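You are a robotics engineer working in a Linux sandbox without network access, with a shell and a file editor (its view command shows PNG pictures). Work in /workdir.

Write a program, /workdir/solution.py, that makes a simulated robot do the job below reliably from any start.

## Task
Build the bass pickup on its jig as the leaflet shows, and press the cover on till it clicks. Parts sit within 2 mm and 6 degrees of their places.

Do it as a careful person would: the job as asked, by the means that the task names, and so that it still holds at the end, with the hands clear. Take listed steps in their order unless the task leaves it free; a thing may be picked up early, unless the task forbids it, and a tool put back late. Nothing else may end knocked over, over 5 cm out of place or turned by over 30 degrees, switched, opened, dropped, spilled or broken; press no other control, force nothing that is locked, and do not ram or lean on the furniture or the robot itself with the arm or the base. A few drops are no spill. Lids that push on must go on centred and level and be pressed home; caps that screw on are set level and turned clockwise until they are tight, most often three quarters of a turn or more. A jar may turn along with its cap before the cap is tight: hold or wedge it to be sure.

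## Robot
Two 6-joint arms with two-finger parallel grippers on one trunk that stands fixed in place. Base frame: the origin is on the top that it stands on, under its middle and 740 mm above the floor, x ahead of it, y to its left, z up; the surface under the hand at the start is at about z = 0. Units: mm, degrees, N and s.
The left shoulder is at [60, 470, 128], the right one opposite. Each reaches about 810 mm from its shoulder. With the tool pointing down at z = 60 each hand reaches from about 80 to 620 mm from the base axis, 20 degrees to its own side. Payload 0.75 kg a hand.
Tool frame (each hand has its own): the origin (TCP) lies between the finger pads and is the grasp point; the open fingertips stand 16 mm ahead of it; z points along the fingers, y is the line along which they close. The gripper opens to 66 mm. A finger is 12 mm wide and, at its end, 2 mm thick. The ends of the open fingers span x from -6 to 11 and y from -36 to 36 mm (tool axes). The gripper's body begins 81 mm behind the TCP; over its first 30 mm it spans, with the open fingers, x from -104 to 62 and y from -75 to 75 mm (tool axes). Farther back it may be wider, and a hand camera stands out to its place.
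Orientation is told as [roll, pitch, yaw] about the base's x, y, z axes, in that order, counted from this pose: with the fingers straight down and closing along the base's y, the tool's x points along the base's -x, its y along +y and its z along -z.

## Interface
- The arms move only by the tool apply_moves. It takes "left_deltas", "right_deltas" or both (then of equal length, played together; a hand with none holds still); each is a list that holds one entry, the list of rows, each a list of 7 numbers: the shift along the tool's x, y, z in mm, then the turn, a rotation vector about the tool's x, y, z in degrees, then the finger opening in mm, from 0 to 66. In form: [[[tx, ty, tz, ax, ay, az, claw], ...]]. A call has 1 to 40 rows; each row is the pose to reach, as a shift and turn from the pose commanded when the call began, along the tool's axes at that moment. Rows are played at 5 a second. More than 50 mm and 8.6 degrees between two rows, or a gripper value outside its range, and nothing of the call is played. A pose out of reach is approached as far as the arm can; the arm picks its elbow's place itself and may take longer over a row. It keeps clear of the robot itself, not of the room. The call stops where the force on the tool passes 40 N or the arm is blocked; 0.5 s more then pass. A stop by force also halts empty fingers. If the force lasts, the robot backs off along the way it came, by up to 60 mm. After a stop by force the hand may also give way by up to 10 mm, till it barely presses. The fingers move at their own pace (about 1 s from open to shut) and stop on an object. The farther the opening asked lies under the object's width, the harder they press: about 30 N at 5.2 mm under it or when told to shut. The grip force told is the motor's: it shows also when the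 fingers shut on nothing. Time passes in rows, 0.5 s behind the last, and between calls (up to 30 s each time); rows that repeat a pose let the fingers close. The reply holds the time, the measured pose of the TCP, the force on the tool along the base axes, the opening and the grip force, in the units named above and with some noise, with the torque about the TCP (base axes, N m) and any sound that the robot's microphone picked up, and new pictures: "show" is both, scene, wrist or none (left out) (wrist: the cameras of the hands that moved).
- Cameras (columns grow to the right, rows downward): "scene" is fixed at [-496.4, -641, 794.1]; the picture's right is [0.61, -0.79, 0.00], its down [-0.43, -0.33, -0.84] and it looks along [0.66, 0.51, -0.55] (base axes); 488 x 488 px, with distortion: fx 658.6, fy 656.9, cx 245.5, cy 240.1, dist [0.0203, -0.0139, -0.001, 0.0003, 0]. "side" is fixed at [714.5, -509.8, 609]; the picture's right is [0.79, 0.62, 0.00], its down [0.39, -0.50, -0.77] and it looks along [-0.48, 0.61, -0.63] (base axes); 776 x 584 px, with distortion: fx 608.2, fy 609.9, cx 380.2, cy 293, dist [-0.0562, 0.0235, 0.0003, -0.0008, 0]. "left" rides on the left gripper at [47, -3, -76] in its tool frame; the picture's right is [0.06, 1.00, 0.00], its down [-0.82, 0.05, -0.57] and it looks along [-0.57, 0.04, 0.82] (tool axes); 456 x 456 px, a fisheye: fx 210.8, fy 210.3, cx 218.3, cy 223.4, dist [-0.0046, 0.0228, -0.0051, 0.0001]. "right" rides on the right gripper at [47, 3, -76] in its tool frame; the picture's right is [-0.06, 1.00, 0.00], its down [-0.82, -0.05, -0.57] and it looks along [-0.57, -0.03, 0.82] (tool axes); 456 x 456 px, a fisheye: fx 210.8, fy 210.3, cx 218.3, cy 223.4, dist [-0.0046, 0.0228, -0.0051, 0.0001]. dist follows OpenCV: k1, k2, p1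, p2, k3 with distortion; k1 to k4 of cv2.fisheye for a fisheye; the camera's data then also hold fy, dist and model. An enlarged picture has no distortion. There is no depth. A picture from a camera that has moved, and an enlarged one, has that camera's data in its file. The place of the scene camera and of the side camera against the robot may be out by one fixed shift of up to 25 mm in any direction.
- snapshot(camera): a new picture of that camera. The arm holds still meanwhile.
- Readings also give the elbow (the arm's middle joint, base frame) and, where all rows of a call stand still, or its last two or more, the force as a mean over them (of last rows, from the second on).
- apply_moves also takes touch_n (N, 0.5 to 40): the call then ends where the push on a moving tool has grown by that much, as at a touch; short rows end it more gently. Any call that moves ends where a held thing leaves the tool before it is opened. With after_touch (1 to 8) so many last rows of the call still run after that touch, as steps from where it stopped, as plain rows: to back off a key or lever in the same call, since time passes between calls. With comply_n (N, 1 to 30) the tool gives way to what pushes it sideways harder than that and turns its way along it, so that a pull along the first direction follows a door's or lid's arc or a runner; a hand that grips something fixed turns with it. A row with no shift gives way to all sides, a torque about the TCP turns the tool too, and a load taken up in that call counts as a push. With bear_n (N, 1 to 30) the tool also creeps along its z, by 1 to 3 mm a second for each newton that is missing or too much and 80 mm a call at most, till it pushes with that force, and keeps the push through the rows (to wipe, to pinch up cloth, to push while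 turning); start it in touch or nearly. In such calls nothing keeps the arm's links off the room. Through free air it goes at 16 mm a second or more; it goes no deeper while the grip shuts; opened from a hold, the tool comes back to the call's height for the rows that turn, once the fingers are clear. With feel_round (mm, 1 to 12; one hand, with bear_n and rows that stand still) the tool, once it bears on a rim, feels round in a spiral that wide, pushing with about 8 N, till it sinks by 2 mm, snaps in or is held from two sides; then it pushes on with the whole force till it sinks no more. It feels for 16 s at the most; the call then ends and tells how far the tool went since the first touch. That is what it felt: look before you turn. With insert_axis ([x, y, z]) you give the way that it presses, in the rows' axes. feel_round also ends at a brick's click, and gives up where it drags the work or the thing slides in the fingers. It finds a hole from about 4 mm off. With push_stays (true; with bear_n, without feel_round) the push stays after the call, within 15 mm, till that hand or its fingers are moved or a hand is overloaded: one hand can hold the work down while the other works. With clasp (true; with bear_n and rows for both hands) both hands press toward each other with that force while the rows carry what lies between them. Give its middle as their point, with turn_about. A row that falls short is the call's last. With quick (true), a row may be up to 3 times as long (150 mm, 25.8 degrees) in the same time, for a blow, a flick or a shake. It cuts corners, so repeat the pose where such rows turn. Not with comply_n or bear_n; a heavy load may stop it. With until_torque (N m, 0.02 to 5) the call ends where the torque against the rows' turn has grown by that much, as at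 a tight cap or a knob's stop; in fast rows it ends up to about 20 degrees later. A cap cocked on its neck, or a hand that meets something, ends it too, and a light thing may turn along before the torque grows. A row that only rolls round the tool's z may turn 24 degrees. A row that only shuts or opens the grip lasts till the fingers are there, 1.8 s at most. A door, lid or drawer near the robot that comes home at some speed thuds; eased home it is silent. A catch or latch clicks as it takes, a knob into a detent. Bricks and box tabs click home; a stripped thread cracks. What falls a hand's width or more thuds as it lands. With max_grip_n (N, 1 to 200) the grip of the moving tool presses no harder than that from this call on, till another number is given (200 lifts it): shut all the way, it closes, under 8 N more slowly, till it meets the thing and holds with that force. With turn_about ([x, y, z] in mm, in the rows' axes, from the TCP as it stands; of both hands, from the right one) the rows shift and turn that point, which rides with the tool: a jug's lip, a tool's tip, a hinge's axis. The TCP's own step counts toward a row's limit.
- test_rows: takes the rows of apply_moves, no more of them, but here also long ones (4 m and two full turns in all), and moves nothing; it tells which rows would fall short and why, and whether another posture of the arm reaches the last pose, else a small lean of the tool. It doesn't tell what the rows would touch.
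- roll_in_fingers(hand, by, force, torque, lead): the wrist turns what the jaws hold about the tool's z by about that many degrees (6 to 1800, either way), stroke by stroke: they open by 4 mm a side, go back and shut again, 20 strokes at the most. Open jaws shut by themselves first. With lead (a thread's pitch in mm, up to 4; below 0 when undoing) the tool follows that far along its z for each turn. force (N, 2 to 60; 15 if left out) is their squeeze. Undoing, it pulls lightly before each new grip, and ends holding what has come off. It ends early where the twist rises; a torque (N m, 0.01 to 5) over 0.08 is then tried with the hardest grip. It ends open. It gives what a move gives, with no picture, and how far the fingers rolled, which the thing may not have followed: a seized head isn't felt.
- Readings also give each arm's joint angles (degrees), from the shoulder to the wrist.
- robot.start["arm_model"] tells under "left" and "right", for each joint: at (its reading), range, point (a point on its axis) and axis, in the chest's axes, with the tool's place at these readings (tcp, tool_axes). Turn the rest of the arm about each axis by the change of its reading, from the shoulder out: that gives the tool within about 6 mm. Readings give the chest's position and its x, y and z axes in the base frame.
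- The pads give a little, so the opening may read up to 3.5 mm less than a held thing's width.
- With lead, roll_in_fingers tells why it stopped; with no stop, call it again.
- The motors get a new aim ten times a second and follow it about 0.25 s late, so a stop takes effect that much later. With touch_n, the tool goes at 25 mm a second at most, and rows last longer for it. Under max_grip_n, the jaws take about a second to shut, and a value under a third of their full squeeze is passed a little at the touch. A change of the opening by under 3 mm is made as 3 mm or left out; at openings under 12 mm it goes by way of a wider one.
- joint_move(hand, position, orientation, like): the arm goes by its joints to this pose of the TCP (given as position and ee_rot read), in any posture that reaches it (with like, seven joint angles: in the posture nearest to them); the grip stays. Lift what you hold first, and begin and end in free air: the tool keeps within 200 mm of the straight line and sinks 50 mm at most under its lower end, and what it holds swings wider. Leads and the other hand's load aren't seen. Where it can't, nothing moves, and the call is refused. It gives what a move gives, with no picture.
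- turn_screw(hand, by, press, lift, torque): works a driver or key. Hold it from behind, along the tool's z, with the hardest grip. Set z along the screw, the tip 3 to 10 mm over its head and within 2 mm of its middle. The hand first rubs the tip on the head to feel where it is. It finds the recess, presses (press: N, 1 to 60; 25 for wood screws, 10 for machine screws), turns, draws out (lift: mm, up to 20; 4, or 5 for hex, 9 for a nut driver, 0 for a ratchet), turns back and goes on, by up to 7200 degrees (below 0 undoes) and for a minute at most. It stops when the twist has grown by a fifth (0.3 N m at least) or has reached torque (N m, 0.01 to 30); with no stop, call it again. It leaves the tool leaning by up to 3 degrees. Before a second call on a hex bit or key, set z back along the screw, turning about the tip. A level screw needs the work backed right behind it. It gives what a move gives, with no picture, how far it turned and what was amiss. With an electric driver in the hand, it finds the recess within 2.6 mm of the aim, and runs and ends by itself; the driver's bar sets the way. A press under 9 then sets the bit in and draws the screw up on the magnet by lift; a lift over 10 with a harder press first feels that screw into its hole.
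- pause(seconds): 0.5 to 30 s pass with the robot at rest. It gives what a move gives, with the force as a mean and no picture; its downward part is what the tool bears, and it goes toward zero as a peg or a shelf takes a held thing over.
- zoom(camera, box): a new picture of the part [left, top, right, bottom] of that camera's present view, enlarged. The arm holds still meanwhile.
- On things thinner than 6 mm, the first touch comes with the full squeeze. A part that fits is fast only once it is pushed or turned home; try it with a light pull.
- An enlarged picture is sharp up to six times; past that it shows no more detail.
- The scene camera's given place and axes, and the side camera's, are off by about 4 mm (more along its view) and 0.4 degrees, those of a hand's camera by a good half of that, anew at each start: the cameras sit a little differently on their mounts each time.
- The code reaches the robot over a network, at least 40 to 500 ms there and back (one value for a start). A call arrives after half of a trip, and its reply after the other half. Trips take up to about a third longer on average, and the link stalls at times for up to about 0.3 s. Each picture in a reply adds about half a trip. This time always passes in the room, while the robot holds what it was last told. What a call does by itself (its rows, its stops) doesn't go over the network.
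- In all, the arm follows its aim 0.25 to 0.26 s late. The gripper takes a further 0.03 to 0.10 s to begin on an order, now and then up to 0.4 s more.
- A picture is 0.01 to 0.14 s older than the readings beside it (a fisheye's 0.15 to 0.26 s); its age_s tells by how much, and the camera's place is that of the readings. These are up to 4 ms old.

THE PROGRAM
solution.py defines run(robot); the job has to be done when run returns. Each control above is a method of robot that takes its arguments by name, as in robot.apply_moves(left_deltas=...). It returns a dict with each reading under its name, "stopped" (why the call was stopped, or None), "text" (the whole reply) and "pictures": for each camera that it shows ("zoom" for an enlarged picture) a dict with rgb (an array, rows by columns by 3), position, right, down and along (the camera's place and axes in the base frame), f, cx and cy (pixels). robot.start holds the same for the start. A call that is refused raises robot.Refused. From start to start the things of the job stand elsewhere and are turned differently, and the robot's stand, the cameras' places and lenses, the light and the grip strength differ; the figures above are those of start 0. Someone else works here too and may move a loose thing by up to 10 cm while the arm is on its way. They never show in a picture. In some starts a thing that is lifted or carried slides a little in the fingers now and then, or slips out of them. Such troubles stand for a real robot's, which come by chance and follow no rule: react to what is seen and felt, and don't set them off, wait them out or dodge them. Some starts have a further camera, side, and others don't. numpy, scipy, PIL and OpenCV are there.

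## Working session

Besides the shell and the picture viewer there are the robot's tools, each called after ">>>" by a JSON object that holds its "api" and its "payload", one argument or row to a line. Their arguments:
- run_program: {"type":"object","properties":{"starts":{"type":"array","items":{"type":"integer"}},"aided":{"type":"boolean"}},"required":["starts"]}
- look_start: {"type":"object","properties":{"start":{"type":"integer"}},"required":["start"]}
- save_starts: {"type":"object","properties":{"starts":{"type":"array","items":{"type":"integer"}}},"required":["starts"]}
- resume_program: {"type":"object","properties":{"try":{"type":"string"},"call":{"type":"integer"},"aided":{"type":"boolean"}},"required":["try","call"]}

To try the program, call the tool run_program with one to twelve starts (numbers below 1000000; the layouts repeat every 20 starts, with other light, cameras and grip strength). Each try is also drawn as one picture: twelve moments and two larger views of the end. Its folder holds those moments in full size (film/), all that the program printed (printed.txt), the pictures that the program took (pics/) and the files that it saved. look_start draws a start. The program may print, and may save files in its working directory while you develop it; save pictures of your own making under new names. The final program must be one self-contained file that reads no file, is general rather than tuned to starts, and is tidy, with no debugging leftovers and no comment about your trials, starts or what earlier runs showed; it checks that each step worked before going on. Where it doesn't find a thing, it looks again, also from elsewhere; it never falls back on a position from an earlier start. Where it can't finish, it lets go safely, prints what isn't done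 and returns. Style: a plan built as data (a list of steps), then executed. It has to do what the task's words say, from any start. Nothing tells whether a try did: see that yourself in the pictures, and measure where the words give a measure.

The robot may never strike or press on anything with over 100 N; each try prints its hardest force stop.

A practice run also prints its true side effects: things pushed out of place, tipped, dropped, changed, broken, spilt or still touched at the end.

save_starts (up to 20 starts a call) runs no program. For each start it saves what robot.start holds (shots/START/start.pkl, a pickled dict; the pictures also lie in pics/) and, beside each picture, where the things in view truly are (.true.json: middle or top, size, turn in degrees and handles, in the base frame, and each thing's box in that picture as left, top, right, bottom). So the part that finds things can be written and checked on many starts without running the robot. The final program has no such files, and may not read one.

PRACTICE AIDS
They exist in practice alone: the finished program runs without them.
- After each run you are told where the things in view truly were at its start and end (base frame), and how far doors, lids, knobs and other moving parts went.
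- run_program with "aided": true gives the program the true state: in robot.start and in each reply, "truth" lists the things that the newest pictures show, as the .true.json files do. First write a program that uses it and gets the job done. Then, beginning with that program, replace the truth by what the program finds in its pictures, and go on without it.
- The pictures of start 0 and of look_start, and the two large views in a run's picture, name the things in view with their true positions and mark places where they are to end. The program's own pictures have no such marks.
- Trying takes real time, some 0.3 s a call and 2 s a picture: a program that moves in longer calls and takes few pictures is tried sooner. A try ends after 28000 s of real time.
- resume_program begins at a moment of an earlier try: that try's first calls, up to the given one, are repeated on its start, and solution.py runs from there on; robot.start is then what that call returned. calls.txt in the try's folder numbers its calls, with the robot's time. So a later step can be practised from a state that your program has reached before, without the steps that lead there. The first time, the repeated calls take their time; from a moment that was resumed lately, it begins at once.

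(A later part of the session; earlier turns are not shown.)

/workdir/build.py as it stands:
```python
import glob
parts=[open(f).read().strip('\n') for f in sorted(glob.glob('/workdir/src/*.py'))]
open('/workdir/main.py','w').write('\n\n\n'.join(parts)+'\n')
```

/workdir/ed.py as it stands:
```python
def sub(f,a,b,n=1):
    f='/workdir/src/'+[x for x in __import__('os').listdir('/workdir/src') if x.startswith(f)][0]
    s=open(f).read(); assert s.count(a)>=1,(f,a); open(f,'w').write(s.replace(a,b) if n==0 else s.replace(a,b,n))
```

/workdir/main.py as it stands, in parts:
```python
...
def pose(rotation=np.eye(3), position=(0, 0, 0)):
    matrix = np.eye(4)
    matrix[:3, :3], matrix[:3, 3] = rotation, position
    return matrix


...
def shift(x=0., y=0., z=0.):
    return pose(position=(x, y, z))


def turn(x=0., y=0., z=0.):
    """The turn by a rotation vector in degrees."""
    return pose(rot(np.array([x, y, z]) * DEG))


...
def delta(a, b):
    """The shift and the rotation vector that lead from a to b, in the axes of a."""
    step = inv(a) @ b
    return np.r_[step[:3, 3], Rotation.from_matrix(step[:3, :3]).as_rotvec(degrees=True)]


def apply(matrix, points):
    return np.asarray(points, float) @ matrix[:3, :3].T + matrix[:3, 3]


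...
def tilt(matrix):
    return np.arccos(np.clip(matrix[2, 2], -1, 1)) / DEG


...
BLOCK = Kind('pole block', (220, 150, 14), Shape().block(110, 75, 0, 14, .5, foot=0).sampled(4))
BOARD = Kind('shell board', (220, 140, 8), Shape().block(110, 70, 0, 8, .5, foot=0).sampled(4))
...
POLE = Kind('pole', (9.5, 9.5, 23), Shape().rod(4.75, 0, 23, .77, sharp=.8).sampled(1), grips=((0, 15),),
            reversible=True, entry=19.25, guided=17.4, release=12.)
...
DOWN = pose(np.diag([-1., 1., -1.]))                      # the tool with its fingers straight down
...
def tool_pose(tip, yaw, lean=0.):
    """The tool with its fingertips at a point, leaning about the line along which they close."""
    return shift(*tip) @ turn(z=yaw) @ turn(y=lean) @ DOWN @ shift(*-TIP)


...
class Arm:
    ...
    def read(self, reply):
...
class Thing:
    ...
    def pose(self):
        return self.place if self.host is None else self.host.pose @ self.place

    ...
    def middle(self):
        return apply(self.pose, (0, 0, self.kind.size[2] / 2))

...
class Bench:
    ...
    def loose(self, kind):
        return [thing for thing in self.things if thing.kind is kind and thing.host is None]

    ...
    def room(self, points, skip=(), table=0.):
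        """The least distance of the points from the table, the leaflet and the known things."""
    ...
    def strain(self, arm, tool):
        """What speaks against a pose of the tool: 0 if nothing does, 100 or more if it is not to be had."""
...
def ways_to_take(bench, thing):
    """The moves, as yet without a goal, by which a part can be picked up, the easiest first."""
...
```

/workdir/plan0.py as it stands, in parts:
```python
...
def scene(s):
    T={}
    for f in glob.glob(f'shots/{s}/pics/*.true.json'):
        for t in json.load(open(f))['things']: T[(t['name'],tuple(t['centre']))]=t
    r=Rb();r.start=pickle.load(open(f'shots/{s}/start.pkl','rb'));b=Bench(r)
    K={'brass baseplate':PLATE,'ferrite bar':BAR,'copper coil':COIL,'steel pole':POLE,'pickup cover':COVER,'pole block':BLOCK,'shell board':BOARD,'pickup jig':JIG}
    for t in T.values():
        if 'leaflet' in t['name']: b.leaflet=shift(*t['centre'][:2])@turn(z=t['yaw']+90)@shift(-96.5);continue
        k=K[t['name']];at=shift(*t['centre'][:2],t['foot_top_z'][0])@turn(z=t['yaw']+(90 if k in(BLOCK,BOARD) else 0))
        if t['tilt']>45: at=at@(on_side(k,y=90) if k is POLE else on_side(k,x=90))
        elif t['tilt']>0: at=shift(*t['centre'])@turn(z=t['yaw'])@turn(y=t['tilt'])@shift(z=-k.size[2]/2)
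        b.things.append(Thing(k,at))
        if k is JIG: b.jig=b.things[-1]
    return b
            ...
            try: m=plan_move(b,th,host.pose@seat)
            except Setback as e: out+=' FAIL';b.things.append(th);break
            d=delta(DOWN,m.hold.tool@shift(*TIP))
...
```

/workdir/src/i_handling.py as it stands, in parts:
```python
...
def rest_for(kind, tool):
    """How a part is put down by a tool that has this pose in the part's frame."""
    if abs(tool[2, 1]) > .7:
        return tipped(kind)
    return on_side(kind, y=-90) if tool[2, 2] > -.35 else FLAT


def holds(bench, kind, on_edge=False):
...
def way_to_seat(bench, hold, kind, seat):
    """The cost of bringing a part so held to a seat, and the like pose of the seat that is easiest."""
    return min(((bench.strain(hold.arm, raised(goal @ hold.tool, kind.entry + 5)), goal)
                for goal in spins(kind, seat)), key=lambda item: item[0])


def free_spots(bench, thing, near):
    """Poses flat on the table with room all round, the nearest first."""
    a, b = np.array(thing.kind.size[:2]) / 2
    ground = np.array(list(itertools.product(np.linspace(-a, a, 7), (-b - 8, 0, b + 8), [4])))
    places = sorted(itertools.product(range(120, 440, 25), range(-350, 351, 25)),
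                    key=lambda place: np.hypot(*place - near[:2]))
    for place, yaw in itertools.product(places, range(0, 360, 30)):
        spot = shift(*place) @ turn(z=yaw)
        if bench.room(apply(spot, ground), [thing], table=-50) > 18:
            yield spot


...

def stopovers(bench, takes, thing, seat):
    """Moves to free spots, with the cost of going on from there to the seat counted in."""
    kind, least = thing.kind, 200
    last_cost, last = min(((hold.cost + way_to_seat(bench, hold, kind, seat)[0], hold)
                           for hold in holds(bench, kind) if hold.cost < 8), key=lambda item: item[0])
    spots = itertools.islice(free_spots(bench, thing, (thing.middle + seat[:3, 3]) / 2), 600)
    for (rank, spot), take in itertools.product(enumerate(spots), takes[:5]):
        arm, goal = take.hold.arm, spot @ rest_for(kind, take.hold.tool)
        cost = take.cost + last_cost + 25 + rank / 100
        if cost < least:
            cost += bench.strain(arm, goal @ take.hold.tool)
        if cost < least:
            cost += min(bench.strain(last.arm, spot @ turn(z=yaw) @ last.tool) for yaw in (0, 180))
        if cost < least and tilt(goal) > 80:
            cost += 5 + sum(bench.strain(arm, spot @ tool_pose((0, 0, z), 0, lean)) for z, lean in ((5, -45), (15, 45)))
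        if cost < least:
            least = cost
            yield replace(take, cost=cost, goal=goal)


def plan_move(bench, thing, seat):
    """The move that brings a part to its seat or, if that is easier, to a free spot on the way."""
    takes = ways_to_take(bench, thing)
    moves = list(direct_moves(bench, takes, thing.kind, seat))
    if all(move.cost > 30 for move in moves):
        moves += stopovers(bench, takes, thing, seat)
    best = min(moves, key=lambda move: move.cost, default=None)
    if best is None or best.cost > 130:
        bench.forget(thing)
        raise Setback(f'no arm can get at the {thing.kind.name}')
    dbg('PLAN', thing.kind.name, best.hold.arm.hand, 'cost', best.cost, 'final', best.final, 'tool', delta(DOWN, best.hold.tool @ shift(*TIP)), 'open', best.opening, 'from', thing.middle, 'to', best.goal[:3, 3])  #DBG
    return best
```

```bash
cd /workdir && cat > plan2.py <<'E'
from plan0 import *
M.dbg=lambda *a:0
b=scene(13);b.things=[];b.leaflet=None
arm=b.arms[1]
t0=time.time();n=0
for z,lean in ((5,-40),(5,-45),(5,45),(5,50),(15,-45),(15,45),(15,40),(15,-50)):
    print('z',z,'lean',lean)
    for y in range(100,-401,-50):
        row=[]
        for x in range(120,481,40):
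            s=[b.strain(arm,tool_pose((x,y,z),yaw,lean)) for yaw in range(0,360,30)];n+=12
            row.append('%3.0f/%d'%(min(min(s),999),sum(v<25 for v in s)))
        print('%5d'%y,' '.join('%6s'%r for r in row))
print((time.time()-t0)/n)
E
python plan2.py
```

```text
z 5 lean -40
  100    2/2    2/3    2/5    2/6    1/5    1/5    1/4    2/3    5/3    9/1
   50    2/3    1/3    1/2    2/3    1/5    2/4    2/4    1/5    1/4    1/3
    0    1/4    1/4    1/5    1/6    1/6    2/6    2/6    2/5    1/5    2/4
  -50    0/5    0/6    0/7    0/8    1/8    1/8    1/6    1/6    2/5    2/6
 -100    0/6    0/6    0/8    0/9   0/10   0/10    1/7    1/6    1/6    1/5
 -150    0/6    0/6    0/9   0/10    0/9    0/9    0/9    0/8    1/6    1/6
 -200    0/7    0/8    0/9    0/9    0/9    0/8    0/9    0/9    1/9    1/8
 -250    0/8    0/8    0/9    0/8    0/8    0/8    0/9   0/10   0/10    1/8
 -300    0/8    1/8    0/8    0/8    0/8    0/9   0/10    0/9    0/9    0/9
 -350    1/6    1/8    0/8    1/8   0/10    0/9    0/9    0/9    0/9    0/9
 -400    5/5    2/6    0/6    0/8    0/8    0/8    0/8    0/8    0/9    0/9
z 5 lean -45
  100    2/2    3/3    3/3    2/4    2/4    2/4    2/3    2/2    5/3   10/2
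   50    2/3    2/3    2/2    3/2    2/5    2/4    3/4    2/4    2/3    5/3
    0    1/4    1/3    2/5    2/5    1/6    2/6    2/6    2/5    2/4    2/3
  -50    0/5    1/4    1/6    1/6    1/7    1/7    2/6    2/6    2/4    3/4
 -100    0/6    0/6    0/8    0/8    0/8    0/8    1/7    2/6    2/4    2/4
 -150    0/6    0/6    0/8    0/8    0/9    0/9    1/8    1/8    2/6    2/6
 -200    0/7    0/7    0/9    0/9    0/9    0/8    0/9    0/8    1/7    1/7
 -250    0/8    0/8    0/9    0/8    1/8    0/8    0/9    0/9    0/8    1/7
 -300    1/8    1/6    0/8    0/8    0/8    0/9    0/8    0/9    0/9    0/8
 -350    4/6    2/7    1/8    1/8    1/8    0/8    0/8    0/9    0/9    1/8
 -400    8/5    4/6    3/6    1/8    0/8    0/8    0/8    0/8    0/9    0/9
z 5 lean 45
  100   64/0   66/0   65/0   65/0   65/0   65/0   65/0   64/0   67/0   72/0
   50   65/0   64/0   64/0   65/0   64/0   65/0   65/0   65/0   65/0   68/0
    0   63/0   64/0   64/0   64/0   64/0   65/0   65/0   65/0   65/0   65/0
  -50   63/0   63/0   63/0   63/0   64/0   64/0   64/0   65/0   65/0   65/0
 -100   62/0   62/0   62/0   62/0   62/0   63/0   63/0   64/0   64/0   64/0
 -150   62/0   62/0   62/0   62/0   62/0   62/0   63/0   63/0   64/0   64/0
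 -200   62/0   62/0   62/0   62/0   62/0   62/0   62/0   63/0   64/0   64/0
 -250   62/0   62/0   62/0   62/0   62/0   62/0   62/0   62/0   63/0   64/0
 -300   62/0   62/0   62/0   62/0   62/0   62/0   62/0   62/0   62/0   63/0
 -350   62/0   62/0   62/0   62/0   62/0   62/0   62/0   62/0   62/0   63/0
 -400   62/0   62/0   62/0   62/0   62/0   62/0   62/0   62/0   62/0   63/0
z 5 lean 50
  100  103/0  105/0  107/0  105/0  103/0  106/0  106/0  103/0  106/0  110/0
   50  102/0  102/0  102/0  102/0  103/0  103/0  103/0  106/0  105/0  106/0
    0  101/0  102/0  102/0  102/0  102/0  103/0  103/0  103/0  103/0  103/0
  -50  101/0  101/0  101/0  101/0  102/0  102/0  102/0  103/0  103/0  107/0
 -100  100/0  100/0  100/0  100/0  100/0  101/0  101/0  102/0  102/0  102/0
 -150  100/0  100/0  100/0  100/0  100/0  100/0  101/0  101/0  102/0  102/0
 -200  100/0  100/0  100/0  100/0  100/0  100/0  100/0  101/0  101/0  102/0
 -250  100/0  100/0  100/0  100/0  100/0  100/0  100/0  100/0  102/0  102/0
 -300  100/0  100/0  100/0  100/0  100/0  100/0  100/0  100/0  100/0  101/0
 -350  100/0  100/0  100/0  100/0  100/0  100/0  100/0  100/0  100/0  101/0
 -400  100/0  100/0  100/0  100/0  100/0  100/0  100/0  100/0  100/0  101/0
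z 15 lean -45
  100    2/2    3/3    3/3    2/4    2/4    2/4    2/3    2/2    4/3   10/2
   50    2/3    2/3    2/2    3/2    2/5    2/4    3/4    2/4    2/3    4/3
    0    1/4    1/3    2/5    2/5    1/6    2/6    2/6    2/5    2/4    2/3
  -50    0/5    1/4    1/6    1/5    1/8    1/7    1/6    2/6    3/4    2/4
 -100    0/6    0/6    0/8    0/8    0/9    0/7    1/7    2/6    2/4    2/4
 -150    0/6    0/6    0/8    0/8    0/9    0/9    1/8    1/8    2/6    2/6
 -200    0/7    0/7    0/9    0/9    0/9    0/8    0/9    0/8    1/7    1/7
 -250    0/8    0/8    0/9    0/8    0/8    0/8    0/9    0/9   0/10    1/8
 -300    1/8    1/6    0/8    0/8    0/8    0/9    0/8    0/9    0/9    0/8
 -350    3/6    1/7    1/8    1/8    0/9    0/9    0/9    0/9    0/9    1/8
 -400    6/6    4/6    1/6    0/8    0/8    0/8    0/8    0/8    0/9    0/9
z 15 lean 45
  100    8/2    9/2    9/3    8/2    8/4    8/4    8/3    8/2    9/2   15/2
   50    8/3    8/3    8/2    9/2    8/5    8/4    9/4    8/4    8/3   11/3
    0    7/4    7/3    8/5    8/5    8/5    8/6    8/5    8/4    8/4    8/3
  -50    6/5    7/4    7/6    7/5    7/7    7/5    8/5    8/4    9/4    9/4
 -100    6/6    6/7    6/9    6/8    6/8    7/7    7/6    8/6    8/4    8/4
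 -150    6/8    6/8    6/8    6/9    6/9   6/10    7/8    7/6    8/6    8/5
 -200    6/9    6/9    6/9    6/9   6/10   6/10   6/10    6/8    7/7    7/5
 -250   6/10    6/9    6/9   6/10   6/10   6/10    6/9    6/9    6/6    7/7
 -300   6/10    6/9   6/10   6/10   6/10    6/9    6/9    6/9    6/9    6/7
 -350    6/9   6/10   6/10    6/9    6/9    6/9   6/10   6/10   6/10    7/8
 -400   6/10    6/9    6/9   6/10   6/10   6/10   6/10   6/10   6/10    6/8
z 15 lean 40
  100    1/2    2/2    2/5    2/6    1/5    1/5    1/3    2/2    5/2   13/2
   50    2/3    1/3    1/2    2/3    1/5    2/4    2/4    1/4    2/4    1/3
    0    1/4    0/4    1/5    1/6    1/6    2/6    2/6    2/5    1/4    1/4
  -50    0/5    0/6    0/7    0/7    1/8    1/8    1/6    1/6    2/5    2/6
 -100    0/6    0/7    0/9   0/11   0/11   0/10    1/8    1/6    1/6    1/5
 -150    0/8    0/8    0/9   0/11   0/10   0/10   0/10    0/8    1/6    1/6
 -200    0/9   0/10   0/11   0/10   0/10   0/10   0/10   0/10    1/8    1/7
 -250   0/10   0/10   0/11   0/10   0/10   0/10   0/10   0/11   0/10    1/8
 -300   0/10   0/11   0/10   0/10   0/10   0/10   0/11   0/10   0/10    0/9
 -350    0/9   0/10   0/10   0/11   0/11   0/10   0/10   0/10   0/10   0/10
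 -400    0/9    0/9    0/9   0/10   0/10   0/10   0/10   0/10   0/10   0/10
z 15 lean -50
  100    3/2    4/3    6/3    4/2    3/4    5/4    4/3    3/2    5/2    9/2
   50    3/3    2/3    2/2    3/2    4/4    3/4    3/4    5/4    3/3    6/3
    0    1/3    2/3    2/5    2/5    2/5    3/6    3/5    3/4    3/4    3/3
  -50    1/4    1/4    1/6    2/5    2/7    2/5    2/5    3/4    3/4    5/4
 -100    0/6    0/6    0/8    0/7    0/6    1/7    1/6    2/6    2/4    2/4
 -150    0/6    1/6    0/8    0/8    0/8    0/8    1/8    1/6    2/6    2/5
 -200    0/7    0/7    0/8    0/8    0/9    0/8    0/8    1/8    1/7    2/5
 -250    0/8    1/8    0/8    0/8    1/8    0/8    0/9    0/8    1/6    2/7
 -300    2/8    1/6    1/8    0/8    0/8    0/8    0/8    0/8    0/8    1/7
 -350    6/6    4/7    2/8    1/8    1/8    0/8    0/9    0/9    0/9    1/8
 -400   10/4    7/5    4/6    1/8    0/8    1/8    1/8    0/8    0/9    1/8
0.0016350773473580678
```

```bash
cd /workdir && python - <<'E'
from ed import sub
sub('i_','''    places = sorted(itertools.product(range(120, 440, 25), range(-350, 351, 25)),
                    key=lambda place: np.hypot(*place - near[:2]))
    for place, yaw in itertools.product(places, range(0, 360, 30)):
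        spot = shift(*place) @ turn(z=yaw)
        if bench.room(apply(spot, ground), [thing], table=-50) > 18:
            yield spot
''','''    places = sorted(itertools.product(range(120, 440, 30), range(-360, 361, 30)),
                    key=lambda place: np.hypot(*place - near[:2]))
    for place in places:
        if bench.room(np.array([[*place, 4]]), [thing], table=-50) > b + 26:
            spots = [shift(*place) @ turn(z=yaw) for yaw in range(0, 360, 30)]
            yield from (spot for spot in spots if bench.room(apply(spot, ground), [thing], table=-50) > 18)
''')
s=open('src/i_handling.py').read()
a=s.index('def stopovers');b=s.index('def plan_move')
s=s[:a]+'''def stopovers(bench, takes, thing, seat):
    """Moves to free spots, with the cost of going on from there to the seat counted in."""
    kind, least = thing.kind, 200
    last_cost, last = min(((hold.cost + way_to_seat(bench, hold, kind, seat)[0], hold)
                           for hold in holds(bench, kind) if hold.cost < 8), key=lambda item: item[0])
    options = []
    for take in takes:
        rest = rest_for(kind, take.hold.tool)
        options.append((take.cost + last_cost + (60 if tilt(rest) > 80 else 25), take, rest))
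    options = sorted(options, key=lambda option: option[0])[:5]
    spots = itertools.islice(free_spots(bench, thing, (thing.middle + seat[:3, 3]) / 2), 600)
    for rank, spot in enumerate(spots):
        for cost, take, rest in options:
            arm, cost = take.hold.arm, cost + rank / 40
            if cost < least:
                cost += bench.strain(arm, spot @ rest @ take.hold.tool)
            if cost < least:
                cost += min(bench.strain(last.arm, spot @ turn(z=yaw) @ last.tool) for yaw in (0, 180))
            if cost < least and tilt(rest) > 80:
                cost += sum(bench.strain(arm, spot @ tool_pose((0, 0, z), 0, lean)) for z, lean in ((5, -45), (15, 45)))
            if cost < least:
                least = cost
                yield replace(take, cost=cost, goal=spot @ rest)
        if not options or options[0][0] + rank / 40 > least:
            return


'''+s[b:]
s=s.replace('best.cost > 130','best.cost > 160')
open('src/i_handling.py','w').write(s)
E
python build.py; (python plan0.py 5 6 8 9 > /tmp/a.txt &  python plan0.py 10 13 14 19 > /tmp/b.txt; wait); cat /tmp/a.txt /tmp/b.txt
```

```text
5 jig [249.  26.] -64: base:L0 ferr:L0 coil:R2/-10 coil:R37->[390  30]:L2/-10 pole:R2/-10 pole:R1 pole:L80/45->[330  60]:L0 pole:R0 pole:R3/-20 pole:R2/-10 pole:R2/-10 pole:R1 cove:L0 20s
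6 jig [267.  57.] -64: base:L0 ferr:L0 coil:R4/-20 coil:R45->[390  90]:L0 pole:L3/-20 pole:R3/-20 pole:L81/45->[210 -30]:L0 pole:R3/-10 pole:R3/-20 pole:R3/-20 pole:R2/-10 pole:R2/-10 cove:L0 17s
8 jig [295. -14.] 110: base:L2/-10 ferr:L2/-10 coil:R0 coil:R2/10 pole:R3/-10 pole:R89/90->[ 130 -276]:R45/-50->[180 -90]:R0 pole:R0 pole:R2/-10 pole:R0 pole:R0 pole:R1 pole:R93/90->[110 -96]:R53/40->[180 -30]:L0 cove:L2/-10 29s
9 jig [287.  39.] -168: base:L0 ferr:L0 coil:R3/-10 coil:R4/-20 pole:R3/-20 pole:R2/-10 pole:L2/-10 pole:R2/-10 pole:R4/-20 pole:R3/-20 pole:R94/90->[110 -96]:R55/-50->[120 -60]:L1 pole:R2/-10 cove:L0 17s
10 jig [288.  85.] 177: base:L0 ferr:L0 coil:R9/-30 coil:R27->[240 -30]:L0 pole:L3/-10 pole:R4/-20 pole:L3/-20 pole:R3/-20 pole:R4/-30 pole:R4/-30 pole:R58/-50->[210 -60]:L2/-10 pole:R4/-30 cove:L0 11s
13 jig [228. -20.] -135: base:L0 ferr:L0 coil:R0 coil:R0 pole:R0 pole:R0 pole:R0 pole:R0 pole:R0 pole:R0 pole FAIL pole:R0 cove:L0 12s
14 jig [275.  25.] -98: base:L0 ferr:L0 coil:R2/-10 coil:R2/-10 pole:R3/-20 pole:R2/-10 pole:R2/-10 pole:R0 pole:R3/-20 pole:R2/-10 pole:R1 pole:R71/-50->[150 -60]:R0 cove:L0 12s
19 jig [220.  40.] -90: base:L0 ferr:L0 coil:R2/-10 coil:R2/-10 pole:R3/-20 pole:L3 pole:R1 pole:R0 pole:R3/-10 pole:R2/-10 pole:R130/-50o5->[120 -30]:L0 pole:R0 cove:L0 15s
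```

```bash
cd /workdir && cat > plan3.py <<'E'
from plan0 import *
M.dbg=lambda *a:print(*a)
for s in map(int,sys.argv[1:]):
    b=scene(s)
    for th in b.loose(POLE):
        if tilt(th.pose)<45: continue
        print(s,th.middle,[(t.kind.name,t.middle.round()) for t in b.things if t.kind in (BLOCK,BOARD)])
        t=ways_to_take(b,th)
        print([(m.hold.arm.hand[0],round(m.cost),round(delta(DOWN,m.hold.tool)[4]),m.opening,round(tilt(rest_for(POLE,m.hold.tool)))) for m in t[:8]])
        seat=b.jig.pose@shift(28,11,28)
        for m in stopovers(b,t,th,seat): print('  ',m.hold.arm.hand,round(m.cost),round(delta(DOWN,m.hold.tool)[4]),m.goal[:3,3])
E
python plan3.py 13 19
```

```text
13 [ 280.   -314.      2.75] [('shell board', array([279., 185.,   4.]))]
[('r', 9, 90, 19.5, 90), ('r', 9, 90, 19.5, 90), ('r', 58, -50, 19.5, 0), ('r', 68, 45, 19.5, 0), ('r', 74, 40, 19.5, 0), ('r', 80, 45, 19.5, 0), ('r', 94, 40, 19.5, 0)]
   right 182 90 [ 221.5  -180.      4.75]
   right 95 -50 [ 210. -180.    0.]
   right 90 -50 [ 210. -180.    0.]
   right 90 -50 [ 270. -120.    0.]
   right 86 -50 [ 210. -240.    0.]
   right 85 90 [ 174.25 -260.04    4.75]
   right 83 90 [ 200.04 -294.25    4.75]
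   right 81 90 [ 219.96 -305.75    4.75]
19 [ 237.   -261.      2.75] [('pole block', array([ 220., -165.,    7.]))]
[('r', 9, 90, 19.5, 90), ('r', 9, 90, 19.5, 90), ('r', 68, 45, 19.5, 0), ('r', 79, 40, 19.5, 0), ('r', 85, -50, 19.5, 0), ('r', 92, 45, 14.5, 0), ('r', 144, 40, 16.5, 0)]
   right 194 45 [120. -30.   0.]
   right 113 40 [120. -30.   0.]
```

```bash
cd /workdir && python - <<'E'
s=open('src/i_handling.py').read()
a=s.index('def stopovers');b=s.index('def plan_move')
s=s[:a]+'''def stopovers(bench, takes, thing, seat):
    """Moves to free spots, with the cost of going on from there to the seat counted in."""
    kind, least = thing.kind, 200
    lasts = [min(((hold.cost + way_to_seat(bench, hold, kind, seat)[0], hold) for hold in holds(bench, kind)
                  if hold.arm is arm and hold.cost < 8), key=lambda item: item[0]) for arm in bench.arms]
    least_last = min(cost for cost, _ in lasts)

    def onward(arm, spot, rest):
        if tilt(rest) > 80:  # a pole that is laid down is stood up next, by a hand that leans one way and then the other
            return sum(bench.strain(arm, spot @ tool_pose((0, 0, z), 0, lean)) for z, lean in ((5, -45), (15, 45)))
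        return min(cost + bench.strain(last.arm, spot @ turn(z=yaw) @ last.tool)
                   for (cost, last), yaw in itertools.product(lasts, (0, 180)) if cost < 1000 or cost == least_last) - least_last

    rests = [rest_for(kind, take.hold.tool) for take in takes]
    options = sorted(((take.cost + least_last + (65 if tilt(rest) > 80 else 25), take, rest)
                      for take, rest in zip(takes, rests)), key=lambda option: option[0])[:5]
    spots = itertools.islice(free_spots(bench, thing, (thing.middle + seat[:3, 3]) / 2), 600)
    for rank, spot in enumerate(spots):
        hopeful = [(cost + rank / 40, take, rest) for cost, take, rest in options if cost + rank / 40 < least]
        if not hopeful:
            return
        for cost, take, rest in hopeful:
            cost += bench.strain(take.hold.arm, spot @ rest @ take.hold.tool)
            if cost < least:
                cost += onward(take.hold.arm, spot, rest)
            if cost < least:
                least = cost
                yield replace(take, cost=cost, goal=spot @ rest)


'''+s[b:]
s=s.replace(" if cost < 1000 or cost == least_last) - least_last",") - least_last")
open('src/i_handling.py','w').write(s)
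p=open('plan0.py').read()
p=p.replace("if t['tilt']>45: at=at@","if t['tilt']>45: at=shift(z=-at[2,3]*(at[2,3]<1))@at@").replace("except Setback as e: out+=' FAIL'","except Setback as e: out+=' FAIL%s'%th.middle")
open('plan0.py','w').write(p)
E
python build.py; (python plan0.py 5 6 8 9 2 > /tmp/a.txt &  python plan0.py 10 13 14 19 17 > /tmp/b.txt; wait); cat /tmp/a.txt /tmp/b.txt
```

```text
5 jig [249.  26.] -64: base:L0 ferr:L0 coil:R2/-10 coil:R33->[ 150 -120]:R1 pole:R2/-10 pole:R1 pole:L67/45->[330  60]:L0 pole:R0 pole:R3/-20 pole:R2/-10 pole:R2/-10 pole:R1 cove:L0 13s
6 jig [267.  57.] -64: base:L0 ferr:L0 coil:R4/-20 coil:R45->[390  90]:L0 pole:L3/-20 pole:R3/-20 pole:L62/45->[270 -90]:R3/-20 pole:R3/-10 pole:R3/-20 pole:R3/-20 pole:R2/-10 pole:R2/-10 cove:L0 15s
8 jig [295. -14.] 110: base:L2/-10 ferr:L2/-10 coil:R0 coil:R2/10 pole:R3/-10 pole:R93/90->[ 130 -276]:R45/-50->[180 -90]:R0 pole:R0 pole:R2/-10 pole:R0 pole:R0 pole:R1 pole:R52/-50->[180 -90]:R2/-10 cove:L2/-10 16s
9 jig [287.  39.] -168: base:L0 ferr:L0 coil:R3/-10 coil:R4/-20 pole:R3/-20 pole:R2/-10 pole:L2/-10 pole:R2/-10 pole:R4/-20 pole:R3/-20 pole:R56/-50->[120 -60]:L1 pole:R2/-10 cove:L0 10s
2 jig [220.  40.] -90: base:L0 ferr:L0 coil:R2/-10 coil:L39->[120 180]:L0 pole:L2/-10 pole:R2/-10 pole:R1 pole:R0 pole:R3/-10 pole:R2/-10 pole:R1 pole:R0 cove:L0 11s
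10 jig [288.  85.] 177: base:L0 ferr:L0 coil:R9/-30 coil:R27->[240 -30]:L0 pole:L3/-10 pole:R4/-20 pole:L3/-20 pole:R3/-20 pole:R4/-30 pole:R4/-30 pole:R49/-50->[210 -60]:L2/-10 pole:R4/-30 cove:L0 11s
13 jig [228. -20.] -135: base:L0 ferr:L0 coil:R0 coil:R0 pole:R0 pole:R0 pole:R0 pole:R0 pole:R0 pole:R0 pole:R56/-50->[ 240 -180]:R0 pole:R0 cove:L0 7s
14 jig [275.  25.] -98: base:L0 ferr:L0 coil:R2/-10 coil:R2/-10 pole:R3/-20 pole:R2/-10 pole:R2/-10 pole:R0 pole:R3/-20 pole:R2/-10 pole:R1 pole:R53/-50->[ 150 -150]:R0 cove:L0 9s
19 jig [220.  40.] -90: base:L0 ferr:L0 coil:R2/-10 coil:R2/-10 pole:R3/-20 pole:L3 pole:R1 pole:R0 pole:R3/-10 pole:R2/-10 pole:R66/-50->[ 210 -300]:R1 pole:R0 cove:L0 9s
17 jig [348.  23.] -33: base:L1 ferr:L1 coil:R26->[240 -30]:L2/-10 coil:R7 pole:R3/-20 pole:L3/-10 pole:R3/-10 pole:R3/-10 pole:R4/-20 pole:R3/-20 pole:R3/-20 pole:R3/-20 cove:L2/-10 10s
```

>>> {"api": "run_program", "payload": {
  "starts": [25,23,28,20]
}}

```text
start 25: the program ran to its end; ended at 1157 s after 522 calls; force stops 0; side effects: none; picture: runs/018_start25/film.png
truly, at the start (base frame, mm): pickup jig middle [249.0, 26.0, 17.0], turned -64.0 degrees; brass baseplate middle [266.0, 223.0, 26.0], turned -81.0 degrees; ferrite bar middle [326.0, 233.0, 19.0], turned -81.0 degrees; copper coil middle [369.0, -264.0, 11.0], turned -175.0 degrees; copper coil middle [403.0, -165.0, 21.0], turned -90.0 degrees; steel pole middle [250.0, -111.0, 18.0], turned -90.0 degrees; steel pole middle [202.0, -200.0, 12.0], turned -9.0 degrees; steel pole middle [245.0, -252.0, 12.0], turned 96.0 degrees; steel pole middle [441.0, -222.0, 12.0], turned -78.0 degrees; steel pole middle [292.0, -111.0, 18.0], turned -90.0 degrees; steel pole middle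 [292.0, -147.0, 18.0], turned -90.0 degrees; steel pole middle [365.0, -64.0, 5.0], turned 3.0 degrees; steel pole middle [292.0, -219.0, 18.0], turned -90.0 degrees; pickup cover middle [394.0, 216.0, 19.0], turned 76.0 degrees; pole block middle [320.0, -165.0, 7.0], turned -90.0 degrees; shell board middle [321.0, 232.0, 8.0], turned -81.0 degrees
truly, at the end (base frame, mm): pickup jig middle [249.0, 26.0, 17.0], turned -64.0 degrees; brass baseplate middle [249.0, 26.0, 36.0], turned 116.0 degrees; ferrite bar middle [249.0, 27.0, 31.0], turned 116.0 degrees; copper coil middle [260.0, 31.0, 41.0], turned -64.0 degrees; copper coil middle [239.0, 20.0, 41.0], turned 116.0 degrees; steel pole middle [252.0, -5.0, 40.0], turned 31.0 degrees; steel pole middle [272.0, 5.0, 40.0], turned -173.0 degrees; steel pole middle [255.0, 39.0, 40.0], turned 109.0 degrees; steel pole middle [247.0, 56.0, 40.0], turned -19.0 degrees; steel pole middle [243.0, 12.0, 40.0], turned 121.0 degrees; steel pole middle [226.0, 46.0, 40.0], turned -30.0 degrees; steel pole middle [234.0, 29.0, 40.0], turned -79.0 degrees; steel pole middle [264.0, 22.0, 40.0], turned -57.0 degrees; pickup cover middle [249.0, 26.0, 39.0], turned -64.0 degrees; shell board middle [321.0, 232.0, 8.0], turned -81.0 degrees; pole block middle [319.0, -165.0, 7.0], turned -90.0 degrees
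coil 2 on its pins: the right arm was stopped: stopped in row 7 (right hand): the held thing left the tool; the commanded pose is now the measured one
The pickup is built and its cover has clicked home.

start 23: the program ran to its end; ended at 1393 s after 681 calls; force stops 0; side effects: none; picture: runs/018_start23/film.png
truly, at the start (base frame, mm): pickup jig middle [239.0, 53.0, 17.0], turned 129.0 degrees; brass baseplate middle [265.0, 240.0, 26.0], turned -90.0 degrees; ferrite bar middle [325.0, 240.0, 19.0], turned -90.0 degrees; copper coil middle [348.0, -165.0, 21.0], turned -90.0 degrees; copper coil middle [229.0, -251.0, 18.0], turned -107.0 degrees; steel pole middle [274.0, -77.0, 12.0], turned -25.0 degrees; steel pole middle [311.0, -78.0, 12.0], turned 176.0 degrees; steel pole middle [438.0, -201.0, 12.0], turned -162.0 degrees; steel pole middle [443.0, -252.0, 12.0], turned -42.0 degrees; steel pole middle [292.0, -111.0, 18.0], turned -90.0 degrees; steel pole middle [345.0, -79.0, 12.0], turned 27.0 degrees; steel pole middle [292.0, -183.0, 18.0], turned -90.0 degrees; steel pole middle [292.0, -219.0, 18.0], turned -90.0 degrees; pickup cover middle [448.0, 305.0, 16.0], turned -19.0 degrees; pickup leaflet middle [569.0, -8.0, 133.0], turned -93.0 degrees; shell board middle [320.0, 240.0, 8.0], turned -90.0 degrees
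truly, at the end (base frame, mm): pickup jig middle [239.0, 53.0, 17.0], turned 129.0 degrees; brass baseplate middle [239.0, 53.0, 36.0], turned 129.0 degrees; ferrite bar middle [239.0, 53.0, 31.0], turned 129.0 degrees; copper coil middle [231.0, 45.0, 41.0], turned 129.0 degrees; copper coil middle [248.0, 60.0, 41.0], turned 129.0 degrees; steel pole middle [248.0, 23.0, 40.0], turned -89.0 degrees; steel pole middle [236.0, 38.0, 40.0], turned 114.0 degrees; steel pole middle [266.0, 38.0, 40.0], turned -126.0 degrees; steel pole middle [254.0, 53.0, 40.0], turned -38.0 degrees; steel pole middle [230.0, 82.0, 40.0], turned -20.0 degrees; steel pole middle [225.0, 52.0, 40.0], turned -12.0 degrees; steel pole middle [213.0, 67.0, 40.0], turned -20.0 degrees; steel pole middle [242.0, 67.0, 40.0], turned -36.0 degrees; pickup cover middle [239.0, 53.0, 39.0], turned -51.0 degrees; shell board middle [320.0, 240.0, 8.0], turned -90.0 degrees; pole block middle [320.0, -166.0, 7.0], turned -90.0 degrees
pole 4 in coil 1: the pole is not where it was seen
pole 3 in coil 2: the pole is not where it was seen
The pickup is built and its cover has clicked home.

start 28: the program ran to its end; ended at 834 s after 422 calls; force stops 1, the hardest at 49 N; side effects: none; picture: runs/018_start28/film.png
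truly, at the start (base frame, mm): pickup jig middle [295.0, -14.0, 17.0], turned 110.0 degrees; brass baseplate middle [215.0, 190.0, 26.0], turned -90.0 degrees; ferrite bar middle [275.0, 190.0, 19.0], turned -90.0 degrees; copper coil middle [329.0, -193.0, 21.0], turned -118.0 degrees; copper coil middle [364.0, -298.0, 18.0], turned -134.0 degrees; steel pole middle [150.0, -133.0, 12.0], turned 12.0 degrees; steel pole middle [248.0, -132.0, 12.0], turned -81.0 degrees; steel pole middle [389.0, -152.0, 12.0], turned -9.0 degrees; steel pole middle [185.0, -117.0, 5.0], turned 18.0 degrees; steel pole middle [242.0, -161.0, 18.0], turned -90.0 degrees; steel pole middle [242.0, -197.0, 18.0], turned -90.0 degrees; steel pole middle [235.0, -312.0, 5.0], turned 179.0 degrees; steel pole middle [284.0, -302.0, 12.0], turned 96.0 degrees; pickup cover middle [351.0, 149.0, 19.0], turned 84.0 degrees; pickup leaflet middle [507.0, 48.0, 133.0], turned -90.0 degrees; shell board middle [270.0, 190.0, 8.0], turned -90.0 degrees
truly, at the end (base frame, mm): pickup jig middle [295.0, -14.0, 17.0], turned 110.0 degrees; brass baseplate middle [295.0, -14.0, 36.0], turned -70.0 degrees; ferrite bar middle [295.0, -16.0, 31.0], turned 110.0 degrees; copper coil middle [284.0, -19.0, 41.0], turned -70.0 degrees; copper coil middle [305.0, -11.0, 41.0], turned 110.0 degrees; steel pole middle [309.0, -19.0, 40.0], turned 155.0 degrees; steel pole middle [294.0, -45.0, 40.0], turned -50.0 degrees; steel pole middle [274.0, 8.0, 40.0], turned 4.0 degrees; steel pole middle [287.0, -28.0, 40.0], turned -33.0 degrees; steel pole middle [280.0, -10.0, 40.0], turned 26.0 degrees; steel pole middle [315.0, -37.0, 40.0], turned 32.0 degrees; steel pole middle [235.0, -312.0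, 5.0], turned 179.0 degrees; steel pole middle [302.0, -2.0, 40.0], turned -145.0 degrees; pickup cover middle [351.0, 149.0, 19.0], turned 84.0 degrees; pole block middle [269.0, -218.0, 7.0], turned -89.0 degrees; shell board middle [270.0, 190.0, 8.0], turned -90.0 degrees
pole 4 in coil 2: the fingers did not get the pole
pole 4 in coil 2: the fingers did not get the pole
pole 4 in coil 2: the fingers did not get the pole
pole 4 in coil 2: row 7 steps farther than a row can; nothing moved
pole 4 in coil 2: row 6 steps farther than a row can; nothing moved
pole 4 in coil 2: the right arm was stopped: stopped in row 3 (right hand): the force on the tool passed its limit at 49 N (the readings are from after the stop) (hand on the robot's body); the commanded pose is now the measured one
taking the hands clear: the right arm was stopped: stopped in row 2 (right hand): the arm was blocked (arm near the robot's body); the commanded pose is now the measured one
taking the hands clear: the right arm was stopped: stopped in row 2 (right hand): the arm was blocked (arm near the robot's body); the commanded pose is now the measured one
taking the hands clear: the right arm was stopped: stopped in row 2 (right hand): the arm was blocked (arm near the robot's body); the commanded pose is now the measured one
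taking the hands clear: the right arm was stopped: stopped in row 2 (right hand): the arm was blocked (arm near the robot's body); the commanded pose is now the measured one
taking the hands clear: the right arm was stopped: stopped in row 2 (right hand): the arm was blocked (arm near the robot's body); the commanded pose is now the measured one
taking the hands clear: the right arm was stopped: stopped in row 2 (right hand): the arm was blocked (arm near the robot's body); the commanded pose is now the measured one
Not done: pole 4 in coil 2; cover over the coils; pressing the cover home

start 20: the program ran to its end; ended at 998 s after 491 calls; force stops 0; side effects: none; picture: runs/018_start20/film.png
truly, at the start (base frame, mm): pickup jig middle [287.0, 44.0, 17.0], turned 171.0 degrees; brass baseplate middle [258.0, 247.0, 26.0], turned -92.0 degrees; ferrite bar middle [318.0, 245.0, 19.0], turned -92.0 degrees; copper coil middle [373.0, -137.0, 21.0], turned 169.0 degrees; copper coil middle [447.0, -228.0, 7.0], turned 93.0 degrees; steel pole middle [265.0, -78.0, 12.0], turned -70.0 degrees; steel pole middle [331.0, -81.0, 12.0], turned 27.0 degrees; steel pole middle [227.0, -81.0, 12.0], turned 100.0 degrees; steel pole middle [250.0, -257.0, 12.0], turned -74.0 degrees; steel pole middle [292.0, -111.0, 18.0], turned -90.0 degrees; steel pole middle [292.0, -147.0, 18.0], turned -90.0 degrees; steel pole middle [292.0, -183.0, 18.0], turned -90.0 degrees; steel pole middle [292.0, -219.0, 18.0], turned -90.0 degrees; pickup cover middle [372.0, 217.0, 19.0], turned -106.0 degrees; pole block middle [320.0, -165.0, 7.0], turned -90.0 degrees; pickup leaflet middle [564.0, 44.0, 133.0], turned -92.0 degrees
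truly, at the end (base frame, mm): pickup jig middle [287.0, 44.0, 17.0], turned 171.0 degrees; brass baseplate middle [287.0, 44.0, 36.0], turned -9.0 degrees; ferrite bar middle [288.0, 43.0, 31.0], turned -9.0 degrees; copper coil middle [286.0, 32.0, 41.0], turned 171.0 degrees; copper coil middle [289.0, 55.0, 41.0], turned -9.0 degrees; steel pole middle [314.0, 28.0, 40.0], turned -87.0 degrees; steel pole middle [295.0, 31.0, 40.0], turned -20.0 degrees; steel pole middle [298.0, 53.0, 40.0], turned 39.0 degrees; steel pole middle [261.0, 59.0, 40.0], turned -24.0 degrees; steel pole middle [276.0, 34.0, 40.0], turned -37.0 degrees; steel pole middle [257.0, 36.0, 40.0], turned -40.0 degrees; steel pole middle [317.0, 50.0, 40.0], turned -36.0 degrees; steel pole middle [280.0, 56.0, 40.0], turned -39.0 degrees; pickup cover middle [287.0, 44.0, 39.0], turned -9.0 degrees; shell board middle [313.0, 245.0, 8.0], turned -92.0 degrees; pole block middle [320.0, -165.0, 7.0], turned -90.0 degrees
pole 2 in coil 2: the pole is not where it was seen
The pickup is built and its cover has clicked home.
```

```bash
cd /workdir; cp -r src src_018; grep -v -E "  work|  host|found| held" runs/018_start28/dbg.txt | cut -c1-200 | tail -48
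```

```text
[332 640s] sight [-0.28  0.7  14.29 -0.23  0.33 -0.28] F [-4.8 -8.4 -0.5]
[332 640s] IN pole 0
[338 650s] CHECK pole 0.73 [-0.02 -0.04  0.22  0.42  0.13 -0.  ]
[338 650s] DONE pole 2 in coil 2
[338 650s] PLAN pole right cost 0.75 final True tool [  0.   0. -15.   0.   0.   0.] open 19.5 from [ 274.  -302.    11.5] to [290.99  -2.44  27.85]
[340 655s] measure pole 0.77 [-0.28  0.91 -0.27 -0.13  0.08  0.  ]
[343 660s] at grasp [-0.08  0.39  0.52  0.15 -0.15 -0.23]
[344 662s] closed 8.2 [ 0.51  0.91  0.79 -0.04  0.06 -0.04]
[348 670s] sight [ 1.96  0.87 35.36 -0.83  0.37 -0.44] F [0.2 1.5 3.2]
[351 675s] sight [ 1.03  0.85 24.85  0.17  0.07 -0.2 ] F [2.3 0.8 1.8]
[353 678s] sight [ 2.15  0.48 19.94  0.26 -2.04 -0.39] F [1.7 2.2 9.2]
[357 688s] sight [-1.21 -0.07 13.17  0.19  2.25 -0.1 ] F [ 3.8  5.4 -0.7]
[357 688s] IN pole 0
[363 698s] CHECK pole 0.71 [ 0.09 -0.07  0.36  0.33  0.28 -0.  ]
[363 698s] DONE pole 3 in coil 2
[363 698s] PLAN pole right cost 51.85 final False tool [  0.   0. -15.   0. -50.   0.] open 19.5 from [ 229.   -314.      4.75] to [180. -90.   0.]
[366 712s] measure pole 0.8 [ 0.84 -4.37 -0.41  0.4   0.23  0.02]
[378 730s] at grasp [ 10.22   4.41 -11.27  -0.07   0.14   0.49]
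[378 730s] closed 19.1 [ 10.22   4.41 -11.27  -0.07   0.14   0.49]
[379 732s] SETBACK pole 4 in coil 2 the fingers did not get the pole
[380 735s] PLAN pole right cost 71.05 final False tool [  0.   0. -15.   0.  45.   0.] open 19.5 from [ 224.55 -313.59    3.86] to [180. -90.   0.]
[382 745s] measure pole 0.78 [-0.12  0.23 -1.43 -0.13  0.14  0.01]
[394 763s] at grasp [ -8.16   6.38 -13.43  -1.01   2.85   4.65]
[394 763s] closed 19.5 [ -8.16   6.38 -13.43  -1.01   2.85   4.65]
[395 765s] SETBACK pole 4 in coil 2 the fingers did not get the pole
[396 768s] PLAN pole right cost 78.31 final False tool [  0.   0. -15.   0. -50.   0.] open 19.5 from [ 224.3  -312.15    3.77] to [180. -90.   0.]
[398 780s] measure pole 0.82 [ 0.24  1.15  0.05  0.14  0.25 -0.  ]
[410 807s] at grasp [ -7.57 -45.74 -21.89  10.65  -8.85   7.69]
[410 807s] closed 19.5 [ -7.57 -45.74 -21.89  10.65  -8.85   7.69]
[411 808s] SETBACK pole 4 in coil 2 the fingers did not get the pole
[412 809s] PLAN pole right cost 86.76 final False tool [  0.   0. -15.   0.  90.   0.] open 19.5 from [ 225.42 -312.21    3.48] to [ 230.04 -324.25    4.75]
[412 809s] SETBACK pole 4 in coil 2 row 7 steps farther than a row can; nothing moved
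[413 820s] PLAN pole right cost 86.76 final False tool [  0.   0. -15.   0.  90.   0.] open 19.5 from [ 225.42 -312.21    3.48] to [ 230.04 -324.25    4.75]
[413 820s] SETBACK pole 4 in coil 2 row 6 steps farther than a row can; nothing moved
[414 829s] !! stopped in row 3 (right hand): the force on the tool passed its limit at 49 N (the readings are from after the stop) (hand on the robot's body); the commanded pose is now the measured on
[414 829s] SETBACK pole 4 in coil 2 the right arm was stopped: stopped in row 3 (right hand): the force on the tool passed its limit at 49 N (the readings are from after the stop) (hand on the robot's
[415 830s] !! stopped in row 2 (right hand): the arm was blocked (arm near the robot's body); the commanded pose is now the measured one ['t: 830.1', "right joints allow a turn about the tool's z of: 
[415 830s] SETBACK taking the hands clear the right arm was stopped: stopped in row 2 (right hand): the arm was blocked (arm near the robot's body); the commanded pose is now the measured one
[416 831s] !! stopped in row 2 (right hand): the arm was blocked (arm near the robot's body); the commanded pose is now the measured one ['t: 831.0', "right hand out of reach, approached as far as the
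[416 831s] SETBACK taking the hands clear the right arm was stopped: stopped in row 2 (right hand): the arm was blocked (arm near the robot's body); the commanded pose is now the measured one
[417 832s] !! stopped in row 2 (right hand): the arm was blocked (arm near the robot's body); the commanded pose is now the measured one ['t: 831.9', "right hand out of reach, approached as far as the
[417 832s] SETBACK taking the hands clear the right arm was stopped: stopped in row 2 (right hand): the arm was blocked (arm near the robot's body); the commanded pose is now the measured one
[418 833s] !! stopped in row 2 (right hand): the arm was blocked (arm near the robot's body); the commanded pose is now the measured one ['t: 832.7', "right hand out of reach, approached as far as the
[418 833s] SETBACK taking the hands clear the right arm was stopped: stopped in row 2 (right hand): the arm was blocked (arm near the robot's body); the commanded pose is now the measured one
[419 834s] !! stopped in row 2 (right hand): the arm was blocked (arm near the robot's body); the commanded pose is now the measured one ['t: 833.5', "right hand out of reach, approached as far as the
[419 834s] SETBACK taking the hands clear the right arm was stopped: stopped in row 2 (right hand): the arm was blocked (arm near the robot's body); the commanded pose is now the measured one
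[420 834s] !! stopped in row 2 (right hand): the arm was blocked (arm near the robot's body); the commanded pose is now the measured one ['t: 834.3', "right hand out of reach, approached as far as the
[420 834s] SETBACK taking the hands clear the right arm was stopped: stopped in row 2 (right hand): the arm was blocked (arm near the robot's body); the commanded pose is now the measured one
```

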